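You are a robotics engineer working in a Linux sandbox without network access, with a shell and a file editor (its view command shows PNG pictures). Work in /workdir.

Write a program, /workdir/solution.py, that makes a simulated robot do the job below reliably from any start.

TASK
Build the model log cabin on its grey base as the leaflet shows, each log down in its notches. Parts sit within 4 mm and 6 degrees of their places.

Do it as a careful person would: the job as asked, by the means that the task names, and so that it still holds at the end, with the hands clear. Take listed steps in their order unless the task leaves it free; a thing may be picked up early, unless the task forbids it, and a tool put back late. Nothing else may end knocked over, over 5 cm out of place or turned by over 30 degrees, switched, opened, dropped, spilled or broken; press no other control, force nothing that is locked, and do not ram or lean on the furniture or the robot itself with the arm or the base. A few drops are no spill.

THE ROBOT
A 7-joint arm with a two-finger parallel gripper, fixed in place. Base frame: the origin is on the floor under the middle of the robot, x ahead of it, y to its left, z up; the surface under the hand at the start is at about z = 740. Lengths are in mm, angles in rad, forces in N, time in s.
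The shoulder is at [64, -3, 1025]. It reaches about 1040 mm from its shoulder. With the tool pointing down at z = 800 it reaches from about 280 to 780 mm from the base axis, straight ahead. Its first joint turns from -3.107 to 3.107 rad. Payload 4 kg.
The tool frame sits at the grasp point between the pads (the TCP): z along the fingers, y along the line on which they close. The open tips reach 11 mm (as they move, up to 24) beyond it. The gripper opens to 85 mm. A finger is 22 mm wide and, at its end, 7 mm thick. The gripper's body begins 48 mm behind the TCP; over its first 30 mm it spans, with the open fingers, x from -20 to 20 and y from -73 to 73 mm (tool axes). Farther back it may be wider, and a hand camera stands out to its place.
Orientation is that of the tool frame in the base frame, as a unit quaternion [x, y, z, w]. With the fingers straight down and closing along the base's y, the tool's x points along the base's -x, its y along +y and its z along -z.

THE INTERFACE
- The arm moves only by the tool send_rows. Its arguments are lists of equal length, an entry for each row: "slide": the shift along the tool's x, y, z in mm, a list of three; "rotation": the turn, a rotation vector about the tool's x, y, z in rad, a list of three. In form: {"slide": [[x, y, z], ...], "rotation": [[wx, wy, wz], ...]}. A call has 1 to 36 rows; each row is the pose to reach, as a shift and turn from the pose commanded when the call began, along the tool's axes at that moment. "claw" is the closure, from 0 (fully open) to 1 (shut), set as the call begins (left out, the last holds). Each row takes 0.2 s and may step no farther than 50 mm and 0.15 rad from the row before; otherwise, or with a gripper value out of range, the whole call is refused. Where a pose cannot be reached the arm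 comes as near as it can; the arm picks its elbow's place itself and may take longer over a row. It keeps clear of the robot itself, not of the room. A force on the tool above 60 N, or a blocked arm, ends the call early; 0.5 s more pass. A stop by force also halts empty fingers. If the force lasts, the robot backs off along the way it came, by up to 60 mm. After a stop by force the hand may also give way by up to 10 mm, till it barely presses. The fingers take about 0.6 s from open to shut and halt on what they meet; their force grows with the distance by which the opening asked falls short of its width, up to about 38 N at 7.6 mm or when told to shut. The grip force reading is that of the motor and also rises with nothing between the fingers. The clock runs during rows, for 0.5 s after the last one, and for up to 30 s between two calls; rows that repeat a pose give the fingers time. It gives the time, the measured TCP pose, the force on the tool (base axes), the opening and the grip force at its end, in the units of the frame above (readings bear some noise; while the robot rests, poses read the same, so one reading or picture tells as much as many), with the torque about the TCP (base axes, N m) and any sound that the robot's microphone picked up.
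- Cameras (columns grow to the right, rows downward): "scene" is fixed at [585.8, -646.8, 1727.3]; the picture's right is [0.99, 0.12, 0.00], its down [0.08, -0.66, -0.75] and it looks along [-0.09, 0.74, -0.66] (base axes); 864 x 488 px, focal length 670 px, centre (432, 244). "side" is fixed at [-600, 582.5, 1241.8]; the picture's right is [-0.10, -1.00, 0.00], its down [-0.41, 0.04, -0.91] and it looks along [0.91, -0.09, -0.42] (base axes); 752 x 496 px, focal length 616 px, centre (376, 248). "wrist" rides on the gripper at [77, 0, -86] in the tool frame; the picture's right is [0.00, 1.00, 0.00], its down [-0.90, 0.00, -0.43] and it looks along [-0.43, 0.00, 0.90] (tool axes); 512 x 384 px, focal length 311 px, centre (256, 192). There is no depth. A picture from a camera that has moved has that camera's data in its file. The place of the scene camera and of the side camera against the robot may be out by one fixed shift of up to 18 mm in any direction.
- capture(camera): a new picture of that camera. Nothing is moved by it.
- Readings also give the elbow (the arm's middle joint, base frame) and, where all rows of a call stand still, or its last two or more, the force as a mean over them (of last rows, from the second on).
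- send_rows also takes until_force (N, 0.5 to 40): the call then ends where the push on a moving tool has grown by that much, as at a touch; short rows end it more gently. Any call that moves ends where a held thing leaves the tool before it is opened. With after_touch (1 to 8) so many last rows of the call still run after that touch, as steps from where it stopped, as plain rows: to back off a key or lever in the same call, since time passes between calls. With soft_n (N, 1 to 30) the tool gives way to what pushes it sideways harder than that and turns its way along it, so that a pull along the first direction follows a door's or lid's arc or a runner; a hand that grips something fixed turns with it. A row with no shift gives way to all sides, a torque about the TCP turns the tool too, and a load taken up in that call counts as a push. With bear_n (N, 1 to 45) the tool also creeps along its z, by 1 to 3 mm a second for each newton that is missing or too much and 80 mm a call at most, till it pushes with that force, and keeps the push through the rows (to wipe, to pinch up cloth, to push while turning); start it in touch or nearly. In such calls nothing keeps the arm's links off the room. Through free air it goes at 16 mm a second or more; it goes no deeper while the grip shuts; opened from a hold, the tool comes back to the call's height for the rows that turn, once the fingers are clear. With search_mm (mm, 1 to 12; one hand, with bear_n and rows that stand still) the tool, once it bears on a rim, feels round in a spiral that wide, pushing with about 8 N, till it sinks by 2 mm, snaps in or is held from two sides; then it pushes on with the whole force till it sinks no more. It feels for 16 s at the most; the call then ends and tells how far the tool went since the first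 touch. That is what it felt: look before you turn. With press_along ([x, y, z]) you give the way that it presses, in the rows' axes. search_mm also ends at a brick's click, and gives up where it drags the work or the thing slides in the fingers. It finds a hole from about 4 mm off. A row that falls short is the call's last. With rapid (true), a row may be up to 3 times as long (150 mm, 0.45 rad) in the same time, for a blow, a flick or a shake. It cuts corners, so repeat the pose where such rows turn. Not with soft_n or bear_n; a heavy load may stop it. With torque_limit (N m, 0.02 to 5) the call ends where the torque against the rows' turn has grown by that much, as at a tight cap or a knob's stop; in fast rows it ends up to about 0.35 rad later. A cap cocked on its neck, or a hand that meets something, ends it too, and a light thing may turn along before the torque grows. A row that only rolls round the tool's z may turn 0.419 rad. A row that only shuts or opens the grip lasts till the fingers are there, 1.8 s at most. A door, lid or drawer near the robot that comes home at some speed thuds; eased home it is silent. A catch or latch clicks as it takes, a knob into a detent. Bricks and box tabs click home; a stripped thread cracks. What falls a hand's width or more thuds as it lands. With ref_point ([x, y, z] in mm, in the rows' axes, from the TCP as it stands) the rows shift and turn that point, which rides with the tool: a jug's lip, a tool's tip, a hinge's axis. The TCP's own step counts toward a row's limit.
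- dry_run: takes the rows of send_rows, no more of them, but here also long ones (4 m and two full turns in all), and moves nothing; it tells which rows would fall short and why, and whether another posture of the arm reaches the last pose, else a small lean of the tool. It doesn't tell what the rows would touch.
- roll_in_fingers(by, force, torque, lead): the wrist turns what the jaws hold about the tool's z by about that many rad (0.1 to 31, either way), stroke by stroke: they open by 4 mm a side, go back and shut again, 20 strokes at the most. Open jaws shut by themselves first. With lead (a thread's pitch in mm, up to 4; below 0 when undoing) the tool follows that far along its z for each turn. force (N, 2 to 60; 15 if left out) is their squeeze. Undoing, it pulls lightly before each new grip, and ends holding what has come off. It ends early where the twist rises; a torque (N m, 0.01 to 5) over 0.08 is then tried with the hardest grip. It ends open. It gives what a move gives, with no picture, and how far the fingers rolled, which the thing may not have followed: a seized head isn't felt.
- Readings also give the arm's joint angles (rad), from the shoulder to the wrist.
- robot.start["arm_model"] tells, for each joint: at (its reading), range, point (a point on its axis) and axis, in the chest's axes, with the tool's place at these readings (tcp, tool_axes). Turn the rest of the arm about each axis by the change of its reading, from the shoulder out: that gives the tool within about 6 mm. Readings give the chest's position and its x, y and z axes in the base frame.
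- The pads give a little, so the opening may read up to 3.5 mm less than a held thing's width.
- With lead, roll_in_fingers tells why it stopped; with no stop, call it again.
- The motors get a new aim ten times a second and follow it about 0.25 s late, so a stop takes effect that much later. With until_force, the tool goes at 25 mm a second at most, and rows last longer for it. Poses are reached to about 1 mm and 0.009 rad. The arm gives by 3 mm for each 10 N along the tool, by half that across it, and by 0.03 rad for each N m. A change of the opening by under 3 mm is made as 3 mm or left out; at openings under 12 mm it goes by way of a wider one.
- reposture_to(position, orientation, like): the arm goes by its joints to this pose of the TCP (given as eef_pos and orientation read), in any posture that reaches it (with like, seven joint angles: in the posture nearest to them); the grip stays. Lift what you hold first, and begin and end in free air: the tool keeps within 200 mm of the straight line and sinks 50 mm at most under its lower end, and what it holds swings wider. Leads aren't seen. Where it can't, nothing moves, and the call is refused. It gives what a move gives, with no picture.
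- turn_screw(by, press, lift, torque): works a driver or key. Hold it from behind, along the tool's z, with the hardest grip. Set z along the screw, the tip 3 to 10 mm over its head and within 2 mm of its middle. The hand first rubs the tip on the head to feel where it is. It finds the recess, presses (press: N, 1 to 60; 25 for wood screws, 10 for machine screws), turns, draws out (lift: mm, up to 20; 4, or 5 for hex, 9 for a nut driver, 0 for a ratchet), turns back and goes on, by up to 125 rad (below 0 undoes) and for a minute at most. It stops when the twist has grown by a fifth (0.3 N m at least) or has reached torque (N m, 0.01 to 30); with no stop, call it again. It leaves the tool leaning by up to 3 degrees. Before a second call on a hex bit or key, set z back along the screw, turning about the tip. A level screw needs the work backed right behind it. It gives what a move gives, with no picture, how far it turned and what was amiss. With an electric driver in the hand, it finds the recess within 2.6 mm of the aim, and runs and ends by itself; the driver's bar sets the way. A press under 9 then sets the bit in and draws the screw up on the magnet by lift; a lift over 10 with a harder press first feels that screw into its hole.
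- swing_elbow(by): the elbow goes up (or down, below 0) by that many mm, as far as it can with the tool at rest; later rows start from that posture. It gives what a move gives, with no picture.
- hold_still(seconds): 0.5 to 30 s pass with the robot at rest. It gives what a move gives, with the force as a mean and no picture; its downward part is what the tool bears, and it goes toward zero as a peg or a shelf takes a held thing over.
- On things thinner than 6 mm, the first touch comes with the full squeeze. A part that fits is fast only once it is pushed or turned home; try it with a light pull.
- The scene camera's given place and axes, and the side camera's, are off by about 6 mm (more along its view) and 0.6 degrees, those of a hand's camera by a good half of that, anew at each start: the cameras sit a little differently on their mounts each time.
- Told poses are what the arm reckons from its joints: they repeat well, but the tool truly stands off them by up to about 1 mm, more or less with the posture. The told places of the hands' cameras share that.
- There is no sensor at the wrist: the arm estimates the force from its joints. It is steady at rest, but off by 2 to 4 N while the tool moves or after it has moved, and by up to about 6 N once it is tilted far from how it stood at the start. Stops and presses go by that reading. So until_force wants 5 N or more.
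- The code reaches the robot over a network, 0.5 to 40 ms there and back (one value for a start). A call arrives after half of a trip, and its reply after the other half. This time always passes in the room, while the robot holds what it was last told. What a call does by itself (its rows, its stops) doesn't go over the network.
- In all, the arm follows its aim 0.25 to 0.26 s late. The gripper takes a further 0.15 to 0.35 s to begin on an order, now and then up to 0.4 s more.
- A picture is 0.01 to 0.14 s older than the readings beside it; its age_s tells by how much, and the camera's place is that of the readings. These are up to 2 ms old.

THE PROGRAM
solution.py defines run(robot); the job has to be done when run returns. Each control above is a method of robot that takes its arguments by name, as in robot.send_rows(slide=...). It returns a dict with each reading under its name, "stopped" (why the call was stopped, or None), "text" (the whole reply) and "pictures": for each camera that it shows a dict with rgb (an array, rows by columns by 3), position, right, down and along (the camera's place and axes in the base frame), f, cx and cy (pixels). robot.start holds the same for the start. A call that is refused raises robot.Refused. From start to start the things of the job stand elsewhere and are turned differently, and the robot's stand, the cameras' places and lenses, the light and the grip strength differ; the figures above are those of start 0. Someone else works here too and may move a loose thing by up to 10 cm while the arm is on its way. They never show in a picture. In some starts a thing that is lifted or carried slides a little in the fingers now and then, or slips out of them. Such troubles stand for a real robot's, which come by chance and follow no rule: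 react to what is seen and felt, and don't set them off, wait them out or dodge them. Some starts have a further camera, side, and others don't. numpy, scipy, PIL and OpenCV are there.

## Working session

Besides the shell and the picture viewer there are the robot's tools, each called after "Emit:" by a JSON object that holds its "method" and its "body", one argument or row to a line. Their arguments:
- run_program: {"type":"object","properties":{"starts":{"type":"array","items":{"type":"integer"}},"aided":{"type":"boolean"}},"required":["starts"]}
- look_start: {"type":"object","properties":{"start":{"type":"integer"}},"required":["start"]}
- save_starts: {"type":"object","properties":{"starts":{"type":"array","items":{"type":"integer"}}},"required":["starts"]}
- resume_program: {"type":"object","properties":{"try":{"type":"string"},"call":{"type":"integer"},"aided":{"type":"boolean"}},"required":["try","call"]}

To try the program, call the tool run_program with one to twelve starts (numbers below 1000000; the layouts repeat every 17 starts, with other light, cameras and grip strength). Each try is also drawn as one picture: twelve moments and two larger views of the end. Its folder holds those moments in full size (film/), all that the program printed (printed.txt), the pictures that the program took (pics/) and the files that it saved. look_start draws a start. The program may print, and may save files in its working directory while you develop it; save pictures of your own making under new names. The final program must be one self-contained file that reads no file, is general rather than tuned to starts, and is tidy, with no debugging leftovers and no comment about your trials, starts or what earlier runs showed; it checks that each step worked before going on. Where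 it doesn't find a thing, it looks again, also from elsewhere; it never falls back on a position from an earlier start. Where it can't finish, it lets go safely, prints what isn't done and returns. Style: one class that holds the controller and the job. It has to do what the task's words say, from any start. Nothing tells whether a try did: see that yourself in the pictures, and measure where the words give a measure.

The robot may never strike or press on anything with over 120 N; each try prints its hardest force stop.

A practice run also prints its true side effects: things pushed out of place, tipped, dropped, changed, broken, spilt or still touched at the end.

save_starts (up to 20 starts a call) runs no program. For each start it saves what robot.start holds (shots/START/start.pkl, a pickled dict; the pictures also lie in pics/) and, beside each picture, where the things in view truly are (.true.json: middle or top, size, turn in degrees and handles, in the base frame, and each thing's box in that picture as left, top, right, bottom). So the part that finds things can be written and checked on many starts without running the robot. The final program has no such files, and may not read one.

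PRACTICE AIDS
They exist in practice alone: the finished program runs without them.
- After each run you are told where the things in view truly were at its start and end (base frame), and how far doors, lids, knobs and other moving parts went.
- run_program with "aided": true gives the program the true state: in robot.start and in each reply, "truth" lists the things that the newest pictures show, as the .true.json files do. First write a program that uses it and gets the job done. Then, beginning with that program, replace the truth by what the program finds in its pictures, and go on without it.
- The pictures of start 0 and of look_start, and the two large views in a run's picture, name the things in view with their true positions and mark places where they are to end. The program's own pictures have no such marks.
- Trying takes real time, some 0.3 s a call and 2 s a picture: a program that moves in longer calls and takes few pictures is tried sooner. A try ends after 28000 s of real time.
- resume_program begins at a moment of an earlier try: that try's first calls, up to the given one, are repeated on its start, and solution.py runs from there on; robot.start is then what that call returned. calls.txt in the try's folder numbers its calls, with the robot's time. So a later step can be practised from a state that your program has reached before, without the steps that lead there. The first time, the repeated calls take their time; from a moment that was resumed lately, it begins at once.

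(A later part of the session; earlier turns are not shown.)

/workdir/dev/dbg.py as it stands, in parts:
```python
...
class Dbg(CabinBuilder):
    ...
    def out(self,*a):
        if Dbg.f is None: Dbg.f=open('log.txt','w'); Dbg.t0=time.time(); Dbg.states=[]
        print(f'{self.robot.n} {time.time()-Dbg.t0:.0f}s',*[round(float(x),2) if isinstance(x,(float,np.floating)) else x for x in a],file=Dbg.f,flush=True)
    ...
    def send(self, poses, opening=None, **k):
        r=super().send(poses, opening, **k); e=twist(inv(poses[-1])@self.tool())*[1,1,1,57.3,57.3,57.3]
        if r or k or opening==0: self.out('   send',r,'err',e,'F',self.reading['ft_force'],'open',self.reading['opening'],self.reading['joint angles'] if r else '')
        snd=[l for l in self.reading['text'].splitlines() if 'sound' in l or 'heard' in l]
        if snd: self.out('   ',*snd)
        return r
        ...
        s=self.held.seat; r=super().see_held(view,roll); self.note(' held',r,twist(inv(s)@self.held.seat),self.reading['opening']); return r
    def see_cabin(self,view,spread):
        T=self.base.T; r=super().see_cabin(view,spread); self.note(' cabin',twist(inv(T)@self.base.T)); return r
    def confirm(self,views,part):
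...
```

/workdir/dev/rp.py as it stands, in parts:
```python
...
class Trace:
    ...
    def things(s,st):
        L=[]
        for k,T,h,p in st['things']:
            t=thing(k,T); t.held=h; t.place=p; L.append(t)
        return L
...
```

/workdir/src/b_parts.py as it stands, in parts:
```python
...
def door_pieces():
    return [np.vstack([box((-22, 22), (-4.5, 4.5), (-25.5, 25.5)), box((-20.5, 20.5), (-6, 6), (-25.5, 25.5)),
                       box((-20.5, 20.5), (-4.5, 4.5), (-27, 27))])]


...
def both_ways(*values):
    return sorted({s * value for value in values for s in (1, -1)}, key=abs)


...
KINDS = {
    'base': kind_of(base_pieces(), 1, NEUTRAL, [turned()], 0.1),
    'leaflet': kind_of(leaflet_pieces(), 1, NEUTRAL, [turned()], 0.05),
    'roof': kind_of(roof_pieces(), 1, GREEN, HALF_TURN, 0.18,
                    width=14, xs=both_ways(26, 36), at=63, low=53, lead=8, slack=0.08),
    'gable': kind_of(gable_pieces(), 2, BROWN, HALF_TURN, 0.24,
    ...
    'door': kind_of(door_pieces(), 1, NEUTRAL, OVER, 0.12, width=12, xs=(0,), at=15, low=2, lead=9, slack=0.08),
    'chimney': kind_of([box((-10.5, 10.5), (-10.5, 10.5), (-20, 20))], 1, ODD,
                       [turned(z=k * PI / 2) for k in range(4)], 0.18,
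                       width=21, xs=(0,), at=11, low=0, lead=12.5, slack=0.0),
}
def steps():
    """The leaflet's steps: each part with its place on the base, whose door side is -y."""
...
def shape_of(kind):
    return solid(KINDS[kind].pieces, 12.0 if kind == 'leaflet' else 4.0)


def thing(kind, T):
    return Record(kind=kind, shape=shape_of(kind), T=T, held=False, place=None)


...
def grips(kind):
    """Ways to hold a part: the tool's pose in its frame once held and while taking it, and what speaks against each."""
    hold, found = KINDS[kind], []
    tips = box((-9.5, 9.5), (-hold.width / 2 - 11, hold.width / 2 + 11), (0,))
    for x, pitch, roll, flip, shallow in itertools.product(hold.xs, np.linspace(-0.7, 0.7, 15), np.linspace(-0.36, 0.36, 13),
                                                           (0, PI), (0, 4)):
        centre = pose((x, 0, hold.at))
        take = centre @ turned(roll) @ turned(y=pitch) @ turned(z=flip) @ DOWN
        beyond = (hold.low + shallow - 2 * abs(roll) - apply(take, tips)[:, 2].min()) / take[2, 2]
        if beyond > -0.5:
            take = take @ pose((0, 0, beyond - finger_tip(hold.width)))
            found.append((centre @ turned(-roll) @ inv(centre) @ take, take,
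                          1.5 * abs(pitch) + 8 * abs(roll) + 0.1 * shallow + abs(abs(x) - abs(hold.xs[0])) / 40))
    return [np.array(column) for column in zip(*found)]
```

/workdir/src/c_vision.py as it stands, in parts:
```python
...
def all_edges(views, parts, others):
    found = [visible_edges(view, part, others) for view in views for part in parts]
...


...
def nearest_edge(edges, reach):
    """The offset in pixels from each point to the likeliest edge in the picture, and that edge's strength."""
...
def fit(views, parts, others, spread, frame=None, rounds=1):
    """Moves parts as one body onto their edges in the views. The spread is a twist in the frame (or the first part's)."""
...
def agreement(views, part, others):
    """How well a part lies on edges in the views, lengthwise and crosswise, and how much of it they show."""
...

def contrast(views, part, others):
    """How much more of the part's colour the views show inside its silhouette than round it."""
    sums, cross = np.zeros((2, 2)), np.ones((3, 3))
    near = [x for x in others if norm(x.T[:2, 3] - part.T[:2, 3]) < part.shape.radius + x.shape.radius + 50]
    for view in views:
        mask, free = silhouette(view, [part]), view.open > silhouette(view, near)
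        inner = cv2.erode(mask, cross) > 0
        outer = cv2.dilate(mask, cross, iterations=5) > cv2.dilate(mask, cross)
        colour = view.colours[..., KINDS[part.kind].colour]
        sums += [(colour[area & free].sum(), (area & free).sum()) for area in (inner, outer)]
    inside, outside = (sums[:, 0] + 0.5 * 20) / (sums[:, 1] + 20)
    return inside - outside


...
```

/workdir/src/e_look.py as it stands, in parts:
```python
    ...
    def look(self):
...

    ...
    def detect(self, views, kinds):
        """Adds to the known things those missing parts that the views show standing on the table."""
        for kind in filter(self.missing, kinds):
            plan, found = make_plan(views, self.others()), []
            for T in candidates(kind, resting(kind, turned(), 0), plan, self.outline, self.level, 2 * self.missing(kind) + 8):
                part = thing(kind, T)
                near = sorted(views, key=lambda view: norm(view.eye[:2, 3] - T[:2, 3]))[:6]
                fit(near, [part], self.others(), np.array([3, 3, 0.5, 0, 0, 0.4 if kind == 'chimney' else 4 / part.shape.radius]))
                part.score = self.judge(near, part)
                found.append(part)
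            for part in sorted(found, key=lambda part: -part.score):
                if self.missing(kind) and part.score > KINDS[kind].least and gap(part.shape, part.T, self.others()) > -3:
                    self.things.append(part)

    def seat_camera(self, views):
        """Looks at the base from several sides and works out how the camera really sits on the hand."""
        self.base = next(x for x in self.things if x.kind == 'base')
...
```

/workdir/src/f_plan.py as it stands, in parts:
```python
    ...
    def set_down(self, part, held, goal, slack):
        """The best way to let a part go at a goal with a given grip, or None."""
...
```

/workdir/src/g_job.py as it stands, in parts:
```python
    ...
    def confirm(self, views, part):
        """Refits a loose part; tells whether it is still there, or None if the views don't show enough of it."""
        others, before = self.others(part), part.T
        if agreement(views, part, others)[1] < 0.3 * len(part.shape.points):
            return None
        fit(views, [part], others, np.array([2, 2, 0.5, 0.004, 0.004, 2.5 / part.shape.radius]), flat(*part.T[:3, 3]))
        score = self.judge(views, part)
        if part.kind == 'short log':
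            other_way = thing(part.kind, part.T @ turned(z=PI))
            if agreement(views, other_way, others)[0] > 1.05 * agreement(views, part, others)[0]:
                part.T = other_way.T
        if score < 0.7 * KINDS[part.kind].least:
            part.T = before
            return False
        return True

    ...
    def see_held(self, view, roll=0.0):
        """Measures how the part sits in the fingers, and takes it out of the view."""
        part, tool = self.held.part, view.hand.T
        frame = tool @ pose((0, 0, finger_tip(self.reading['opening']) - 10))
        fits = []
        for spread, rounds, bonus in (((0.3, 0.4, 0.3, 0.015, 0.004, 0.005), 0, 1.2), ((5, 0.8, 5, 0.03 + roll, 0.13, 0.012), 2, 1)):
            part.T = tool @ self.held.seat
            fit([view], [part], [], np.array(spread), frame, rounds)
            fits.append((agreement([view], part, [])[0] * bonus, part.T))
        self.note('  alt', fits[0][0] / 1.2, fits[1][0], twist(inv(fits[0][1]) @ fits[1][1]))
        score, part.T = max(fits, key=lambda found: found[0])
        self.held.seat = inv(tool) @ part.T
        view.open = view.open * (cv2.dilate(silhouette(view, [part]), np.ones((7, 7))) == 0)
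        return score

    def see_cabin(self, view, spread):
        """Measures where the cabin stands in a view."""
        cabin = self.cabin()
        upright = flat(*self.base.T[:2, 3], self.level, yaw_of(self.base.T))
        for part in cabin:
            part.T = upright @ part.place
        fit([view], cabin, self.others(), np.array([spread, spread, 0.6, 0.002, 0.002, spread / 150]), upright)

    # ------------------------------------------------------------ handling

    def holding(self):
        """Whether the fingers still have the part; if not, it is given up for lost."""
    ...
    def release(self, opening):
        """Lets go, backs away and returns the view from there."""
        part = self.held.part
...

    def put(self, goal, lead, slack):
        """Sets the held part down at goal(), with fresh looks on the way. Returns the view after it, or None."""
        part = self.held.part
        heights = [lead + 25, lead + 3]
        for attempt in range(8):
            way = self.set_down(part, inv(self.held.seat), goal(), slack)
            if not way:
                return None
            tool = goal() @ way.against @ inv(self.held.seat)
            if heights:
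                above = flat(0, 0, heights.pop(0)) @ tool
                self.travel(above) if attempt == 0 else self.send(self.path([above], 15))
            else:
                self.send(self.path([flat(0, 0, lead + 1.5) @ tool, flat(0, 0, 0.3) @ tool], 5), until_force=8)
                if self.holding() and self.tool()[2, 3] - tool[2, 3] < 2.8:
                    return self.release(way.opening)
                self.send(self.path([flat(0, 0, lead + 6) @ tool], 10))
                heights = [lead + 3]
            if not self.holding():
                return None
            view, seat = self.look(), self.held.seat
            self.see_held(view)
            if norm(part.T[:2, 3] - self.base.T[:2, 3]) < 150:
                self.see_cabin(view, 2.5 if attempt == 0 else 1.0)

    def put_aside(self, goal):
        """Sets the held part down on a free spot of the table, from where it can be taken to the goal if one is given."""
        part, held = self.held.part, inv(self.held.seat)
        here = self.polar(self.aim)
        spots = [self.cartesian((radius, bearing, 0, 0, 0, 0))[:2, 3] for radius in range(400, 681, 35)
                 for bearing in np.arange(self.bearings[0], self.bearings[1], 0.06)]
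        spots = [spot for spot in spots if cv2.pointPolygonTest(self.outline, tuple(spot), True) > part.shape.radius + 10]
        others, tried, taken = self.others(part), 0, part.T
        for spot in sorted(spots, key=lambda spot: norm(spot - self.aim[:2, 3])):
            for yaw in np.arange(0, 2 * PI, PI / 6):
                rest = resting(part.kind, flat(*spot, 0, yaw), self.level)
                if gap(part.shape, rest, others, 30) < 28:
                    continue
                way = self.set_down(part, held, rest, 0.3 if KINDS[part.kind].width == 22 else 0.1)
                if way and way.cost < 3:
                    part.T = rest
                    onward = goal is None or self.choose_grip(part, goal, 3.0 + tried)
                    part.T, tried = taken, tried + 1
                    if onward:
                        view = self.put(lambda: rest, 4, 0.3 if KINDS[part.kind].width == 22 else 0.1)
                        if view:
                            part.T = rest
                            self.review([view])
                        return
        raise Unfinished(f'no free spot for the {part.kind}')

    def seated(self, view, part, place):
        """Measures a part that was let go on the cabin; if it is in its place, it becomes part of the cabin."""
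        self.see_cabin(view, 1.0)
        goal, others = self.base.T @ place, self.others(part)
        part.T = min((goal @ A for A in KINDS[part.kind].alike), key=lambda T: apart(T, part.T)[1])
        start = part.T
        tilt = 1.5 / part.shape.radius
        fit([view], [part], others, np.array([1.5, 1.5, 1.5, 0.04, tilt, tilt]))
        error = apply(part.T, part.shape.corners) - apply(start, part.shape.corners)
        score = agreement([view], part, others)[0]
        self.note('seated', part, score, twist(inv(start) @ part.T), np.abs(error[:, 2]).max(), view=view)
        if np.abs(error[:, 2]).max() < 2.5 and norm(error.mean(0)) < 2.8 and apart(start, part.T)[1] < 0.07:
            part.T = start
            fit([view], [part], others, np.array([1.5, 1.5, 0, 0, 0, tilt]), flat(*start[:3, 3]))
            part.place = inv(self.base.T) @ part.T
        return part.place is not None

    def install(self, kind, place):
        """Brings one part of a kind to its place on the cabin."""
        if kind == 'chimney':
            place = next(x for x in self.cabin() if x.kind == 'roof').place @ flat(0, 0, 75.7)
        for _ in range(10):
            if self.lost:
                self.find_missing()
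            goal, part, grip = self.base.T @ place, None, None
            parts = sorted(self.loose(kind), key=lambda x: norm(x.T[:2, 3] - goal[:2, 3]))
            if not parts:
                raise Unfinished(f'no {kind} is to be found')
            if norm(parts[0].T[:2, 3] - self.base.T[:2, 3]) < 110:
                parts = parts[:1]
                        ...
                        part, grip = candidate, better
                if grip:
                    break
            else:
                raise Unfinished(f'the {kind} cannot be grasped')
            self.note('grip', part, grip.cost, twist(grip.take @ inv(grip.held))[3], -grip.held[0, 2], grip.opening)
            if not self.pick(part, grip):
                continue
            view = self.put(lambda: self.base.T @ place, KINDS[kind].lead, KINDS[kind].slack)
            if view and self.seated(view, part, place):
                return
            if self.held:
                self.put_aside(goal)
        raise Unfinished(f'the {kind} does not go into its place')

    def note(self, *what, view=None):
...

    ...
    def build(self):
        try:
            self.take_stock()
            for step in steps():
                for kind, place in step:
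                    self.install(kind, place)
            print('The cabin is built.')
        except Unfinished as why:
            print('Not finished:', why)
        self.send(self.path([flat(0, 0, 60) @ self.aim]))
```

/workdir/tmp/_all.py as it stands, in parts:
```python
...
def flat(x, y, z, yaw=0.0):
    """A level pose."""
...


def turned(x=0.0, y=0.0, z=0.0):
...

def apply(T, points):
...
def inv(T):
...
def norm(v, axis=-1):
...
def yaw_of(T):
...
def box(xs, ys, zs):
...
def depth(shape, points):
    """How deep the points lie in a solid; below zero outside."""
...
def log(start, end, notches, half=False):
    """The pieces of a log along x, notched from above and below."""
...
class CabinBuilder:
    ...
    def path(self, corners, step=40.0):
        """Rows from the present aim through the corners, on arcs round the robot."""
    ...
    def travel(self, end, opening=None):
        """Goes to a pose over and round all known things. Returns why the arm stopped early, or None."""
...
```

View /workdir/tmp/o.png

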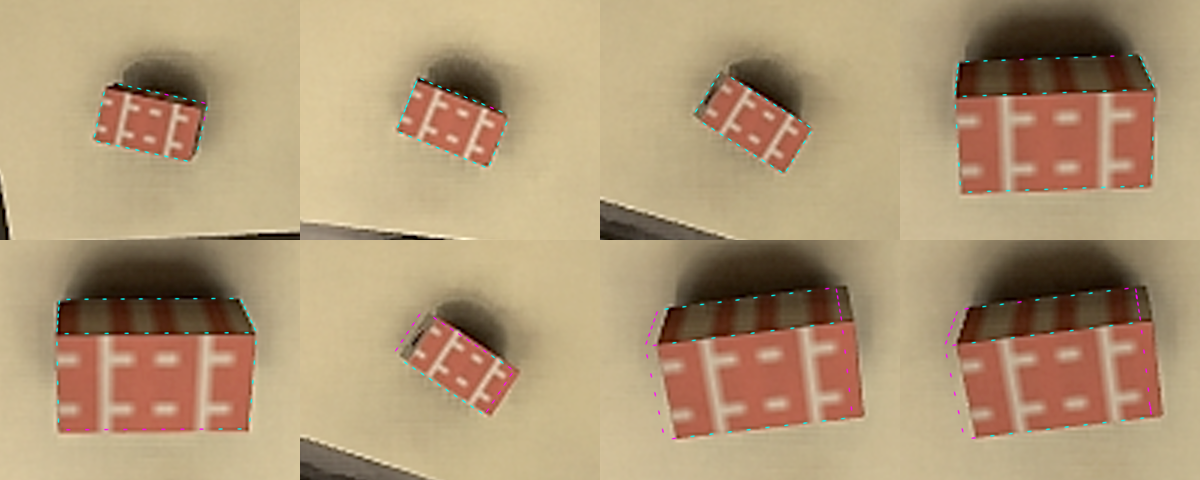

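```bash
cd /workdir; python - <<'E'
def sub(fn,a,b):
    s=open(fn).read(); assert a in s,(fn,a); open(fn,'w').write(s.replace(a,b))
B,C,G,F='src/b_parts.py','src/c_vision.py','src/g_job.py','src/f_plan.py'
sub(B,"""    return [np.vstack([box((-22, 22), (-4.5, 4.5), (-25.5, 25.5)), box((-20.5, 20.5), (-6, 6), (-25.5, 25.5)),
                       box((-20.5, 20.5), (-4.5, 4.5), (-27, 27))])]""","""    return [np.vstack([box((-22, 22), (-6, 6), (-25.7, 25.7)), box((-20.7, 20.7), (-4.7, 4.7), (-27, 27))])]""")
sub(B,"box((-10.5, 10.5), (-10.5, 10.5), (-20, 20))","box((-10.9, 10.9), (-10.9, 10.9), (-20, 20))")
sub(B,"width=21, xs=(0,), at=11","width=22, xs=(0,), at=11")
sub(B,"np.linspace(-0.36, 0.36, 13),","both_ways(*np.arange(0, 0.75 if kind == 'roof' else 0.45, 0.06)),")
sub(B,"T=T, held=False, place=None)","T=T, held=False, place=None, meant=None, trust=0.0)")
sub(C,'''def contrast(views''','''def evidence(views, part, others):
    """How much of a part's edges the views show, less how much of them they fail to show."""
    total = 0.0
    for edges in all_edges(views, [part], others):
        offset, power = nearest_edge(edges, 2)
        total += (power * np.exp(-0.5 * (offset / 0.9) ** 2) - 0.25).sum()
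    return total


def contrast(views''')
sub(G,"""            if agreement(views, other_way, others)[0] > 1.05 * agreement(views, part, others)[0]:
                part.T = other_way.T
""","""            part.trust += evidence(views, part, others) - evidence(views, other_way, others)
            if part.trust < 0:
                part.T, part.trust = other_way.T, -part.trust
""")
sub('src/e_look.py',"""                    self.things.append(part)
""","""                    self.things.append(part)
                    if kind == 'short log':
                        self.confirm(views, part)
""")
sub(G,"((0.3, 0.4, 0.3, 0.015, 0.004, 0.005), 0, 1.2)","((0.8, 0.5, 0.3, 0.015, 0.004, 0.005), 0, 1.2)")
s=open(G).read()
s=s.replace(s[s.index("    def see_cabin"):s.index("    # ------------------------------------------------------------ handling")],'''    def see_cabin(self, view, step=()):
        """Measures where the cabin stands in a view, and where the parts of one step sit on it."""
        cabin, others = self.cabin(), self.others()
        upright = flat(*self.base.T[:2, 3], self.level, yaw_of(self.base.T))
        for part in cabin:
            part.T = upright @ part.place
        wide = agreement([view], self.base, others)[1] + sum(agreement([view], x, others)[1] for x in step) > 150
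        fit([view], cabin, others, np.array([1, 1, 0.6, 0.002, 0.002, 0.006]), upright, int(wide))
        for part in step:
            fit([view], [part], others, np.array([0.4, 0.4, 0, 0, 0, 0.4 / part.shape.radius]), flat(*part.T[:3, 3]), 0)
            part.place = inv(self.base.T) @ part.T

    def goal(self, kind, place, below):
        """Where a part belongs: at its place, drawn toward the parts below where these sit off theirs."""
        wire, rows, offsets = apply(place, shape_of(kind).wire), [np.diag([0.1, 0.1, 10])], [np.zeros(3)]
        for part in below:
            touch = wire[depth(part.shape, apply(inv(part.meant), wire)) > -2.5]
            if len(touch):
                x, y = touch.mean(0)[:2] - place[:2, 3]
                rows.append([(1, 0, -y), (0, 1, x)])
                offsets.append((apply(part.place @ inv(part.meant), touch) - touch).mean(0)[:2])
        x, y, yaw = 0.7 * np.linalg.lstsq(np.vstack(rows), np.concatenate(offsets), rcond=None)[0]
        return self.base.T @ flat(x, y, 0) @ place @ turned(z=yaw)

''')
s=s.replace(s[s.index("    def put(self"):s.index("    def put_aside")],'''    def put(self, goal, lead, slack, below=()):
        """Sets the held part down at goal(), with fresh looks on the way. Returns the view after it, or None."""
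        part = self.held.part
        tries = [(0, 0), (1, 0), (-1, 0), (0, 1), (0, -1), (1, 1), (-1, -1), (1, -1), (-1, 1), (2, 0), (-2, 0)]
        moves = [(0, 0, lead + 25)] + [(1.1 * x, 1.1 * y, z) for x, y in tries for z in (lead + 3, 0)]
        for x, y, height in moves:
            way = self.set_down(part, inv(self.held.seat), goal(), slack)
            if not way:
                return None
            target = goal() @ flat(x, y, 0) @ way.against
            tool = target @ inv(self.held.seat)
            if height > lead + 3:
                self.travel(flat(0, 0, height) @ tool)
            elif height:
                clear = flat(0, 0, max(0, lead + 3 + target[2, 3] - (self.aim @ self.held.seat)[2, 3])) @ self.aim
                self.send(self.path([clear, flat(0, 0, height) @ tool], 15))
            else:
                self.send(self.path([flat(0, 0, lead + 1.5) @ tool, flat(0, 0, 0.3) @ tool], 5), until_force=8)
            if not self.holding():
                return None
            view = self.look()
            self.see_held(view)
            high = (apply(part.T, part.shape.corners) - apply(target, part.shape.corners))[:, 2]
            if not height:
                self.note(' down', x, y, high.mean(), high.max())
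            if not height and high.mean() < 2.8 and high.max() < 4.5:
                return self.release(way.opening)
            if below and height:
                self.see_cabin(view, below)

''')
s=s.replace("        self.see_cabin(view, 1.0)\n","        self.see_cabin(view)\n")
s=s.replace("            part.place = inv(self.base.T) @ part.T\n        return part.place is not None","            part.place, part.meant = inv(self.base.T) @ part.T, inv(self.base.T) @ start\n        return part.place is not None")
s=s.replace('''    def install(self, kind, place):
        """Brings one part of a kind to its place on the cabin."""
        if kind == 'chimney':
            place = next(x for x in self.cabin() if x.kind == 'roof').place @ flat(0, 0, 75.7)
''','''    def install(self, kind, place, below):
        """Brings one part of a kind to its place on the cabin, onto the parts below."""
        if kind == 'chimney':
            place = below[0].place @ flat(0, 0, 75.7)
''')
s=s.replace("self.put(lambda: self.base.T @ place, KINDS[kind].lead, KINDS[kind].slack)","self.put(lambda: self.goal(kind, place, below * (kind != 'chimney')), KINDS[kind].lead, KINDS[kind].slack, below)")
s=s.replace("""self.seated(view, part, place):
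                return
""","""self.seated(view, part, place):
                return part
""")
s=s.replace("""            for step in steps():
                for kind, place in step:
                    self.install(kind, place)
""","""            below = []
            for step in steps():
                below = [self.install(kind, place, below) for kind, place in step]
""")
s=s.replace("            if below and height:","            if norm(part.T[:2, 3] - self.base.T[:2, 3]) < 110 and height:")
open(G,'w').write(s)
sub('dev/dbg.py',"""    def see_cabin(self,view,spread):
        T=self.base.T; r=super().see_cabin(view,spread)""","""    def see_cabin(self,view,step=()):
        T=self.base.T; r=super().see_cabin(view,step)""")
sub('dev/dbg.py',"self.out('   send',r,","self.out('   send',r and r[:45],")
E
./build.sh dev/dbg.py
```

```text
1227 solution.py
```

Emit:
{"method": "run_program", "body": {
  "starts": [0,1,4,5,7,8,9,10],
  "aided": true
}}

```text
start 0: the program ran to its end; ended at 603 s after 399 calls; force stops 0; side effects: none; picture: runs/009_start0/film.png
truly, at the start (base frame, mm): cabin base middle [448.0, 519.0, 752.0], turned -45.0 degrees; cabin door middle [336.0, 424.0, 767.0], turned -39.0 degrees; cross log middle [216.0, 511.0, 751.0], turned -135.0 degrees; cross log middle [206.0, 590.0, 751.0], turned 42.0 degrees; long log middle [454.0, 205.0, 751.0], turned 125.0 degrees; short log middle [781.0, 212.0, 751.0], turned -148.0 degrees; short log middle [566.0, 262.0, 751.0], turned -11.0 degrees; cross log middle [120.0, 590.0, 751.0], turned -140.0 degrees; cross log middle [83.0, 635.0, 751.0], turned 44.0 degrees; long log middle [494.0, 251.0, 751.0], turned -44.0 degrees; short log middle [548.0, 118.0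, 751.0], turned -136.0 degrees; short log middle [698.0, 160.0, 751.0], turned -76.0 degrees; cross log middle [71.0, 701.0, 751.0], turned 49.0 degrees; cross log middle [32.0, 822.0, 751.0], turned -110.0 degrees; long log middle [624.0, 372.0, 751.0], turned 136.0 degrees; long log middle [725.0, 69.0, 751.0], turned -145.0 degrees
truly, at the end (base frame, mm): cabin base middle [448.0, 519.0, 752.0], turned -45.0 degrees; cabin door middle [419.0, 488.0, 781.0], turned -45.0 degrees; cross log middle [403.0, 572.0, 765.0], turned -135.0 degrees; cross log middle [502.0, 473.0, 765.0], turned 45.0 degrees; long log middle [418.0, 485.0, 820.0], turned -45.0 degrees; short log middle [460.0, 445.0, 798.0], turned -45.0 degrees; short log middle [376.0, 530.0, 776.0], turned 135.0 degrees; cross log middle [403.0, 571.0, 787.0], turned -135.0 degrees; cross log middle [502.0, 472.0, 787.0], turned 44.0 degrees; long log middle [486.0, 554.0, 798.0], turned 135.0 degrees; short log middle [460.0, 446.0, 776.0], turned -45.0 degrees; short log middle [376.0, 528.0, 798.0], turned 135.0 degrees; cross log middle [403.0, 569.0, 809.0], turned 45.0 degrees; cross log middle [502.0, 470.0, 809.0], turned -135.0 degrees; long log middle [486.0, 556.0, 776.0], turned -45.0 degrees; long log middle [486.0, 553.0, 820.0], turned -45.0 degrees
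Not finished: the roof cannot be grasped

start 1: the program ran to its end; ended at 589 s after 413 calls; force stops 0; side effects: none; picture: runs/009_start1/film.png
truly, at the start (base frame, mm): cabin base middle [492.0, 355.0, 752.0], turned -39.0 degrees; cabin door middle [368.0, 245.0, 767.0], turned -73.0 degrees; cross log middle [216.0, 674.0, 751.0], turned 146.0 degrees; cross log middle [230.0, 354.0, 751.0], turned 67.0 degrees; long log middle [544.0, -34.0, 751.0], turned -52.0 degrees; short log middle [811.0, -115.0, 751.0], turned -153.0 degrees; short log middle [660.0, -115.0, 751.0], turned -159.0 degrees; cross log middle [176.0, 417.0, 751.0], turned 51.0 degrees; cross log middle [31.0, 640.0, 751.0], turned 176.0 degrees; long log middle [546.0, 51.0, 751.0], turned -45.0 degrees; short log middle [767.0, -38.0, 751.0], turned 53.0 degrees; short log middle [881.0, 6.0, 751.0], turned -13.0 degrees; cross log middle [127.0, 534.0, 751.0], turned 49.0 degrees; cross log middle [62.0, 543.0, 751.0], turned 45.0 degrees; long log middle [595.0, 87.0, 751.0], turned -43.0 degrees; long log middle [611.0, 134.0, 751.0], turned -43.0 degrees
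truly, at the end (base frame, mm): cabin base middle [492.0, 355.0, 752.0], turned -39.0 degrees; cabin door middle [465.0, 322.0, 781.0], turned 141.0 degrees; cross log middle [550.0, 316.0, 787.0], turned 52.0 degrees; cross log middle [441.0, 404.0, 765.0], turned 51.0 degrees; long log middle [526.0, 397.0, 820.0], turned -38.0 degrees; short log middle [512.0, 284.0, 798.0], turned -38.0 degrees; short log middle [512.0, 285.0, 776.0], turned -39.0 degrees; cross log middle [550.0, 315.0, 765.0], turned 51.0 degrees; cross log middle [551.0, 315.0, 809.0], turned 52.0 degrees; long log middle [467.0, 321.0, 820.0], turned -38.0 degrees; short log middle [420.0, 360.0, 776.0], turned 141.0 degrees; short log middle [420.0, 359.0, 798.0], turned 142.0 degrees; cross log middle [442.0, 404.0, 787.0], turned 51.0 degrees; cross log middle [441.0, 403.0, 809.0], turned 52.0 degrees; long log middle [526.0, 397.0, 798.0], turned -39.0 degrees; long log middle [526.0, 397.0, 776.0], turned -39.0 degrees
The cabin is built.

start 4: the program ran to its end; ended at 229 s after 120 calls; force stops 0; side effects: lc short00 is still touched; picture: runs/009_start4/film.png
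truly, at the start (base frame, mm): cabin base middle [724.0, 124.0, 752.0], turned 95.0 degrees; cabin door middle [551.0, 136.0, 767.0], turned -121.0 degrees; cross log middle [504.0, 276.0, 751.0], turned -3.0 degrees; cross log middle [582.0, 340.0, 751.0], turned -172.0 degrees; long log middle [451.0, -186.0, 751.0], turned -91.0 degrees; short log middle [455.0, -351.0, 751.0], turned 111.0 degrees; short log middle [566.0, -411.0, 751.0], turned -147.0 degrees; cross log middle [568.0, 417.0, 751.0], turned 22.0 degrees; cross log middle [579.0, 620.0, 751.0], turned -175.0 degrees; long log middle [526.0, -186.0, 751.0], turned -85.0 degrees; short log middle [750.0, -283.0, 751.0], turned -130.0 degrees; short log middle [558.0, -334.0, 751.0], turned 1.0 degrees; cross log middle [488.0, 495.0, 751.0], turned 2.0 degrees; cross log middle [640.0, 562.0, 751.0], turned -2.0 degrees; long log middle [600.0, -161.0, 751.0], turned -87.0 degrees; long log middle [667.0, -372.0, 751.0], turned 88.0 degrees
truly, at the end (base frame, mm): cabin base middle [724.0, 124.0, 752.0], turned 95.0 degrees; cabin door middle [766.0, 127.0, 781.0], turned -85.0 degrees; cross log middle [723.0, 53.0, 765.0], turned 4.0 degrees; cross log middle [712.0, 193.0, 765.0], turned -175.0 degrees; long log middle [451.0, -186.0, 751.0], turned -91.0 degrees; short log middle [761.0, 184.0, 838.0], turned 95.0 degrees; short log middle [566.0, -411.0, 751.0], turned -147.0 degrees; cross log middle [568.0, 417.0, 751.0], turned 22.0 degrees; cross log middle [579.0, 620.0, 751.0], turned -175.0 degrees; long log middle [526.0, -186.0, 751.0], turned -85.0 degrees; short log middle [750.0, -283.0, 751.0], turned -130.0 degrees; short log middle [770.0, 67.0, 776.0], turned -86.0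 degrees; cross log middle [488.0, 495.0, 751.0], turned 2.0 degrees; cross log middle [640.0, 562.0, 751.0], turned -2.0 degrees; long log middle [600.0, -161.0, 751.0], turned -87.0 degrees; long log middle [667.0, -372.0, 751.0], turned 88.0 degrees
Not finished: no free spot for the short log

start 5: the program ran to its end; ended at 652 s after 440 calls; force stops 0; side effects: none; picture: runs/009_start5/film.png
truly, at the start (base frame, mm): cabin base middle [437.0, 513.0, 752.0], turned 150.0 degrees; cabin door middle [357.0, 307.0, 767.0], turned -22.0 degrees; cross log middle [170.0, 488.0, 751.0], turned 48.0 degrees; cross log middle [138.0, 527.0, 751.0], turned 40.0 degrees; long log middle [445.0, 140.0, 751.0], turned -45.0 degrees; short log middle [853.0, 225.0, 751.0], turned 136.0 degrees; short log middle [659.0, -7.0, 751.0], turned 82.0 degrees; cross log middle [82.0, 563.0, 751.0], turned 47.0 degrees; cross log middle [70.0, 617.0, 751.0], turned 46.0 degrees; long log middle [475.0, 192.0, 751.0], turned -45.0 degrees; short log middle [698.0, 231.0, 751.0], turned -38.0 degrees; short log middle [562.0, 28.0, 751.0], turned -72.0 degrees; cross log middle [8.0, 645.0, 751.0], turned 33.0 degrees; cross log middle [-54.0, 760.0, 751.0], turned -25.0 degrees; long log middle [529.0, 231.0, 751.0], turned -48.0 degrees; long log middle [552.0, 269.0, 751.0], turned -45.0 degrees
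truly, at the end (base frame, mm): cabin base middle [437.0, 513.0, 752.0], turned 150.0 degrees; cabin door middle [459.0, 549.0, 781.0], turned -30.0 degrees; cross log middle [495.0, 473.0, 765.0], turned 60.0 degrees; cross log middle [374.0, 543.0, 765.0], turned 60.0 degrees; long log middle [411.0, 467.0, 798.0], turned -30.0 degrees; short log middle [408.0, 580.0, 798.0], turned 150.0 degrees; short log middle [510.0, 520.0, 798.0], turned -31.0 degrees; cross log middle [495.0, 473.0, 787.0], turned 59.0 degrees; cross log middle [374.0, 544.0, 787.0], turned 59.0 degrees; long log middle [410.0, 467.0, 776.0], turned -30.0 degrees; short log middle [511.0, 519.0, 776.0], turned -31.0 degrees; short log middle [408.0, 579.0, 776.0], turned 149.0 degrees; cross log middle [495.0, 473.0, 809.0], turned 60.0 degrees; cross log middle [374.0, 544.0, 809.0], turned -120.0 degrees; long log middle [459.0, 550.0, 820.0], turned -30.0 degrees; long log middle [410.0, 467.0, 820.0], turned -31.0 degrees
The cabin is built.

start 7: the program ran to its end; ended at 524 s after 382 calls; force stops 0; side effects: none; picture: runs/009_start7/film.png
truly, at the start (base frame, mm): cabin base middle [570.0, 422.0, 752.0], turned -46.0 degrees; cabin door middle [443.0, 273.0, 767.0], turned -40.0 degrees; cross log middle [375.0, 467.0, 751.0], turned 43.0 degrees; cross log middle [316.0, 483.0, 751.0], turned 41.0 degrees; long log middle [614.0, 51.0, 751.0], turned -46.0 degrees; short log middle [725.0, -61.0, 751.0], turned 153.0 degrees; short log middle [842.0, -51.0, 751.0], turned 7.0 degrees; cross log middle [280.0, 522.0, 751.0], turned 50.0 degrees; cross log middle [305.0, 616.0, 751.0], turned 41.0 degrees; long log middle [636.0, 107.0,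 751.0], turned -45.0 degrees; short log middle [842.0, 75.0, 751.0], turned 154.0 degrees; short log middle [794.0, 30.0, 751.0], turned 158.0 degrees; cross log middle [168.0, 620.0, 751.0], turned 26.0 degrees; cross log middle [92.0, 690.0, 751.0], turned 62.0 degrees; long log middle [650.0, 163.0, 751.0], turned -50.0 degrees; long log middle [718.0, 191.0, 751.0], turned -48.0 degrees
truly, at the end (base frame, mm): cabin base middle [570.0, 422.0, 752.0], turned -46.0 degrees; cabin door middle [540.0, 393.0, 781.0], turned -47.0 degrees; cross log middle [526.0, 477.0, 765.0], turned 44.0 degrees; cross log middle [622.0, 376.0, 765.0], turned 44.0 degrees; long log middle [540.0, 394.0, 820.0], turned -46.0 degrees; short log middle [498.0, 436.0, 776.0], turned 134.0 degrees; short log middle [581.0, 351.0, 798.0], turned -46.0 degrees; cross log middle [526.0, 477.0, 787.0], turned 44.0 degrees; cross log middle [622.0, 376.0, 787.0], turned 44.0 degrees; long log middle [609.0, 460.0, 798.0], turned -47.0 degrees; short log middle [581.0, 350.0, 776.0], turned -46.0 degrees; short log middle [499.0, 436.0, 798.0], turned 134.0 degrees; cross log middle [526.0, 477.0, 809.0], turned 44.0 degrees; cross log middle [623.0, 376.0, 809.0], turned 44.0 degrees; long log middle [655.0, 515.0, 751.0], turned 123.0 degrees; long log middle [608.0, 460.0, 776.0], turned -46.0 degrees
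Not finished: no long log is to be found

start 8: the program ran to its end; ended at 167 s after 114 calls; force stops 0; side effects: none; picture: runs/009_start8/film.png
truly, at the start (base frame, mm): cabin base middle [562.0, 102.0, 752.0], turned -97.0 degrees; cabin door middle [426.0, -9.0, 767.0], turned -100.0 degrees; cross log middle [389.0, 210.0, 751.0], turned -63.0 degrees; cross log middle [438.0, 333.0, 751.0], turned 0.0 degrees; long log middle [380.0, -111.0, 751.0], turned -90.0 degrees; short log middle [375.0, -355.0, 751.0], turned -23.0 degrees; short log middle [566.0, -316.0, 751.0], turned 115.0 degrees; cross log middle [416.0, 382.0, 751.0], turned 3.0 degrees; cross log middle [410.0, 474.0, 751.0], turned -28.0 degrees; long log middle [422.0, -150.0, 751.0], turned -90.0 degrees; short log middle [468.0, -232.0, 751.0], turned -82.0 degrees; short log middle [726.0, 5.0, 751.0], turned -104.0 degrees; cross log middle [613.0, 528.0, 751.0], turned -34.0 degrees; cross log middle [483.0, 609.0, 751.0], turned 78.0 degrees; long log middle [577.0, -140.0, 751.0], turned -93.0 degrees; long log middle [524.0, -149.0, 751.0], turned -96.0 degrees
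truly, at the end (base frame, mm): cabin base middle [562.0, 102.0, 752.0], turned -97.0 degrees; cabin door middle [520.0, 107.0, 781.0], turned -95.0 degrees; cross log middle [389.0, 210.0, 751.0], turned -63.0 degrees; cross log middle [438.0, 333.0, 751.0], turned 0.0 degrees; long log middle [380.0, -111.0, 751.0], turned -90.0 degrees; short log middle [375.0, -355.0, 751.0], turned -23.0 degrees; short log middle [566.0, -316.0, 751.0], turned 115.0 degrees; cross log middle [416.0, 382.0, 751.0], turned 3.0 degrees; cross log middle [410.0, 474.0, 751.0], turned -28.0 degrees; long log middle [422.0, -150.0, 751.0], turned -90.0 degrees; short log middle [468.0, -232.0, 751.0], turned -82.0 degrees; short log middle [726.0, 5.0, 751.0], turned -104.0 degrees; cross log middle [613.0, 528.0, 751.0], turned -34.0 degrees; cross log middle [483.0, 609.0, 751.0], turned 78.0 degrees; long log middle [577.0, -140.0, 751.0], turned -93.0 degrees; long log middle [524.0, -149.0, 751.0], turned -96.0 degrees
Not finished: no door is to be found

start 9: the program ran to its end; ended at 830 s after 681 calls; force stops 0; side effects: lc short11 is still touched; picture: runs/009_start9/film.png
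truly, at the start (base frame, mm): cabin base middle [514.0, 468.0, 752.0], turned -47.0 degrees; cabin door middle [356.0, 328.0, 767.0], turned -40.0 degrees; cross log middle [297.0, 476.0, 751.0], turned 48.0 degrees; cross log middle [222.0, 489.0, 751.0], turned 52.0 degrees; long log middle [511.0, 152.0, 751.0], turned -46.0 degrees; short log middle [653.0, -11.0, 751.0], turned -120.0 degrees; short log middle [769.0, -41.0, 751.0], turned 56.0 degrees; cross log middle [47.0, 738.0, 751.0], turned -147.0 degrees; cross log middle [234.0, 634.0, 751.0], turned 47.0 degrees; long log middle [565.0, 167.0, 751.0], turned -39.0 degrees; short log middle [807.0, 33.0, 751.0], turned -40.0 degrees; short log middle [882.0, 134.0, 751.0], turned 28.0 degrees; cross log middle [192.0, 665.0, 751.0], turned 46.0 degrees; cross log middle [118.0, 658.0, 751.0], turned 45.0 degrees; long log middle [603.0, 209.0, 751.0], turned -44.0 degrees; long log middle [647.0, 229.0, 751.0], turned -46.0 degrees
truly, at the end (base frame, mm): cabin base middle [514.0, 468.0, 752.0], turned -47.0 degrees; cabin door middle [483.0, 440.0, 781.0], turned 133.0 degrees; cross log middle [470.0, 523.0, 765.0], turned 42.0 degrees; cross log middle [566.0, 421.0, 765.0], turned 43.0 degrees; long log middle [511.0, 152.0, 751.0], turned -46.0 degrees; short log middle [442.0, 484.0, 776.0], turned 133.0 degrees; short log middle [769.0, -41.0, 751.0], turned 56.0 degrees; cross log middle [47.0, 738.0, 751.0], turned -147.0 degrees; cross log middle [234.0, 634.0, 751.0], turned 47.0 degrees; long log middle [565.0, 167.0, 751.0], turned -39.0 degrees; short log middle [807.0, 33.0, 751.0], turned -40.0 degrees; short log middle [523.0, 398.0, 840.0], turned -47.0 degrees; cross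 log middle [192.0, 665.0, 751.0], turned 46.0 degrees; cross log middle [118.0, 658.0, 751.0], turned 45.0 degrees; long log middle [603.0, 209.0, 751.0], turned -44.0 degrees; long log middle [647.0, 229.0, 751.0], turned -46.0 degrees
Not finished: no free spot for the short log

start 10: the program ran to its end; ended at 588 s after 389 calls; force stops 0; side effects: none; picture: runs/009_start10/film.png
truly, at the start (base frame, mm): cabin base middle [388.0, 442.0, 752.0], turned 46.0 degrees; cabin door middle [349.0, 248.0, 767.0], turned -48.0 degrees; cross log middle [172.0, 434.0, 751.0], turned 46.0 degrees; cross log middle [113.0, 464.0, 751.0], turned 42.0 degrees; long log middle [398.0, 109.0, 751.0], turned 127.0 degrees; short log middle [721.0, 32.0, 751.0], turned -130.0 degrees; short log middle [556.0, -23.0, 751.0], turned -55.0 degrees; cross log middle [203.0, 555.0, 751.0], turned -44.0 degrees; cross log middle [78.0, 490.0, 751.0], turned 44.0 degrees; long log middle [472.0, 135.0, 751.0], turned -47.0 degrees; short log middle [625.0, 71.0, 751.0], turned -122.0 degrees; short log middle [797.0, 230.0, 751.0], turned -70.0 degrees; cross log middle [42.0, 569.0, 751.0], turned 59.0 degrees; cross log middle [-41.0, 671.0, 751.0], turned 64.0 degrees; long log middle [480.0, 207.0, 751.0], turned -41.0 degrees; long log middle [547.0, 218.0, 751.0], turned -40.0 degrees
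truly, at the end (base frame, mm): cabin base middle [388.0, 442.0, 752.0], turned 46.0 degrees; cabin door middle [418.0, 414.0, 781.0], turned 47.0 degrees; cross log middle [335.0, 395.0, 765.0], turned 137.0 degrees; cross log middle [335.0, 396.0, 809.0], turned 137.0 degrees; long log middle [348.0, 480.0, 820.0], turned -133.0 degrees; short log middle [378.0, 371.0, 798.0], turned -133.0 degrees; short log middle [459.0, 457.0, 776.0], turned 47.0 degrees; cross log middle [431.0, 497.0, 765.0], turned -43.0 degrees; cross log middle [430.0, 498.0, 809.0], turned 137.0 degrees; long log middle [418.0, 414.0, 820.0], turned 47.0 degrees; short log middle [378.0, 370.0, 776.0], turned -132.0 degrees; short log middle [458.0, 457.0, 798.0], turned 47.0 degrees; cross log middle [335.0, 395.0, 787.0], turned 138.0 degrees; cross log middle [431.0, 498.0, 787.0], turned 137.0 degrees; long log middle [348.0, 479.0, 776.0], turned 47.0 degrees; long log middle [348.0, 479.0, 798.0], turned 47.0 degrees
The cabin is built.
```

```bash
cd /workdir; cat > dev/s.sh <<'E'
#!/bin/bash
# s.sh run from to : compact log
awk -v a=$2 -v b=$3 '$1>=a && $1<=b' /workdir/runs/$1*/log.txt | grep -vE "${4:-  alt}" | sed -E 's/ [0-9]+s / /; s/ +/ /g; s/\[ /[/g' | cut -c1-${W:-120}
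E
chmod +x dev/s.sh; for k in 0 1 4 5 7 8 9 10; do echo == $k blocked: $(grep " down" runs/009_start$k/log.txt | awk '$6>2.8||$7>4.5{print $1}' | tr '\n' ' ');  grep -E "FORGET|ASIDE|left the tool|send fell|sound|heard" runs/009_start$k/log.txt | cut -c1-70 | head -n 5; done; dev/s.sh 009_start4 105 120; echo; dev/s.sh 009_start8 52 82
```

```text
== 0 blocked: 53 57 61 65 295 299 319 323
367 479s    send fell short err [ 0.18 -4.1  -4.16  0.4   0.11 -0.19] 
369 480s    send fell short err [-0.43  4.01  4.72 -0.52 -0.33  0.07] 
376 484s    send fell short err [-0.29 -4.01 -3.56  0.57  0.26  0.1 ] 
377 485s    send fell short err [ 0.31  4.14  2.95 -0.48  0.25 -0.1 ] 
385 490s    send fell short err [-0.12 -3.43 -3.19  0.17  0.09 -0.01] 
== 1 blocked: 153 317 321 325 329 333 385 389 393 397 401 405
316 410s    send fell short err [ 1.04 -0.2  -4.25 -0.19 -0.52  0.12] 
== 4 blocked: 117
119 223s ASIDE
== 5 blocked: 53 57 61 130 134 138 142 146 150 154 222 242 246 267 271
56 164s    send fell short err [ 3.11 -0.18 -3.72  0.1   0.34  0.18] F
241 350s    send fell short err [-2.78  1.2  -3.01 -0.11 -0.21  0.41] 
370 505s    send fell short err [ 1.8  -0.24 -4.24 -0.1  -0.01  0.  ] 
373 509s    send fell short err [-1.99  1.19  3.63 -0.02  0.03 -0.  ] 
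== 7 blocked: 53 57 61 65 69 73 306 310 314 318 338 342
232 302s FORGET long log [623.12 420.74 833.83]
305 368s    send fell short err [-0.15 -1.14 -4.17  0.2   0.6  -0.1 ] 
307 370s    send fell short err [ 0.38  1.32  3.94 -0.23 -0.39  0.08] 
313 376s    send fell short err [ 0.86 -0.5  -4.05  0.43  0.53  0.16] 
337 399s    send fell short err [ 0.4   0.3  -4.23 -0.15 -0.09 -0.25] 
== 8 blocked:
52 152s FORGET door [520.13 106.4  813.72]
== 9 blocked: 109 143 147 151 155 159 163 167 171 175 179 183 206 210 214 218 222 226 230 234 238 242 246 268 272 276 280 284 288 292 296 300 304 308 330 334 338 342 346 350 354 358 362 366 370 392 396 400 404 408 412 416 420 424 428 432 454 458 462 466 470 474 478 482 486 490 494 516 520 524 528 532 536 540 544 548 552 556 578 582 586 590 594 598 602 606 610 614 618 640 644 648 652 656 660 664 668 672 676 680
74 166s FORGET cross log [220.66 487.34 749.74]
124 211s     heard: thud
124 211s FORGET short log [798.46 235.16 831.01]
183 262s ASIDE
246 325s ASIDE
== 10 blocked: 265 301
108 send None err [-0.22 0.51 -0.88 -0.06 -0.26 0.35] F [0.7, 0.9, 1.5] open 32.4 
109 send None err [-0.36 0.37 -0.67 0.26 0.26 0.17] F [0.2, 2.6, 0.5] open 22.1 
111 held 0.6 [1.1 -0.29 -0. 0.09 0.71 0.11] 22.1
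113 held 0.59 [-0.03 -0.04 -0.01 0.04 0.01 -0.01] 22.1
113 cabin [-0.23 0.04 0.44 0.06 -0.01 0.06]
115 held 0.5 [-0.04 -0.03 -0. -0.1 -0.01 -0.09] 22.1
115 cabin [-0.02 -0.05 -0.19 -0.02 0.02 0.05]
116 send None err [0.52 0.1 -0.19 -0.15 0.14 0.2 ] F [0.5, 0.7, 1.8] open 22.1 
117 held 0.39 [3.53 0.03 5.08 -0.08 8.54 -0.06] 22.1
117 down 0.0 0.0 4.49 11.03
119 held 0.56 [2.39 -0.02 2.67 -0.06 10.19 -0. ] 22.1
119 cabin [0.15 -0.03 0.21 0.01 -0.04 -0.01]
119 ASIDE
120 end [2.26 1.35 7.18 -8.76 -3.1 2.14] 739.42 229.5

52 send stopped in row 8: the held thing left the too err [0.06 -0.57 0.05 -0.02 0.06 0.25] F [-0.9, -0.1, -0.4] open 0.
52 FORGET door [520.13 106.4 813.72]
58 detect missing ['door']
```

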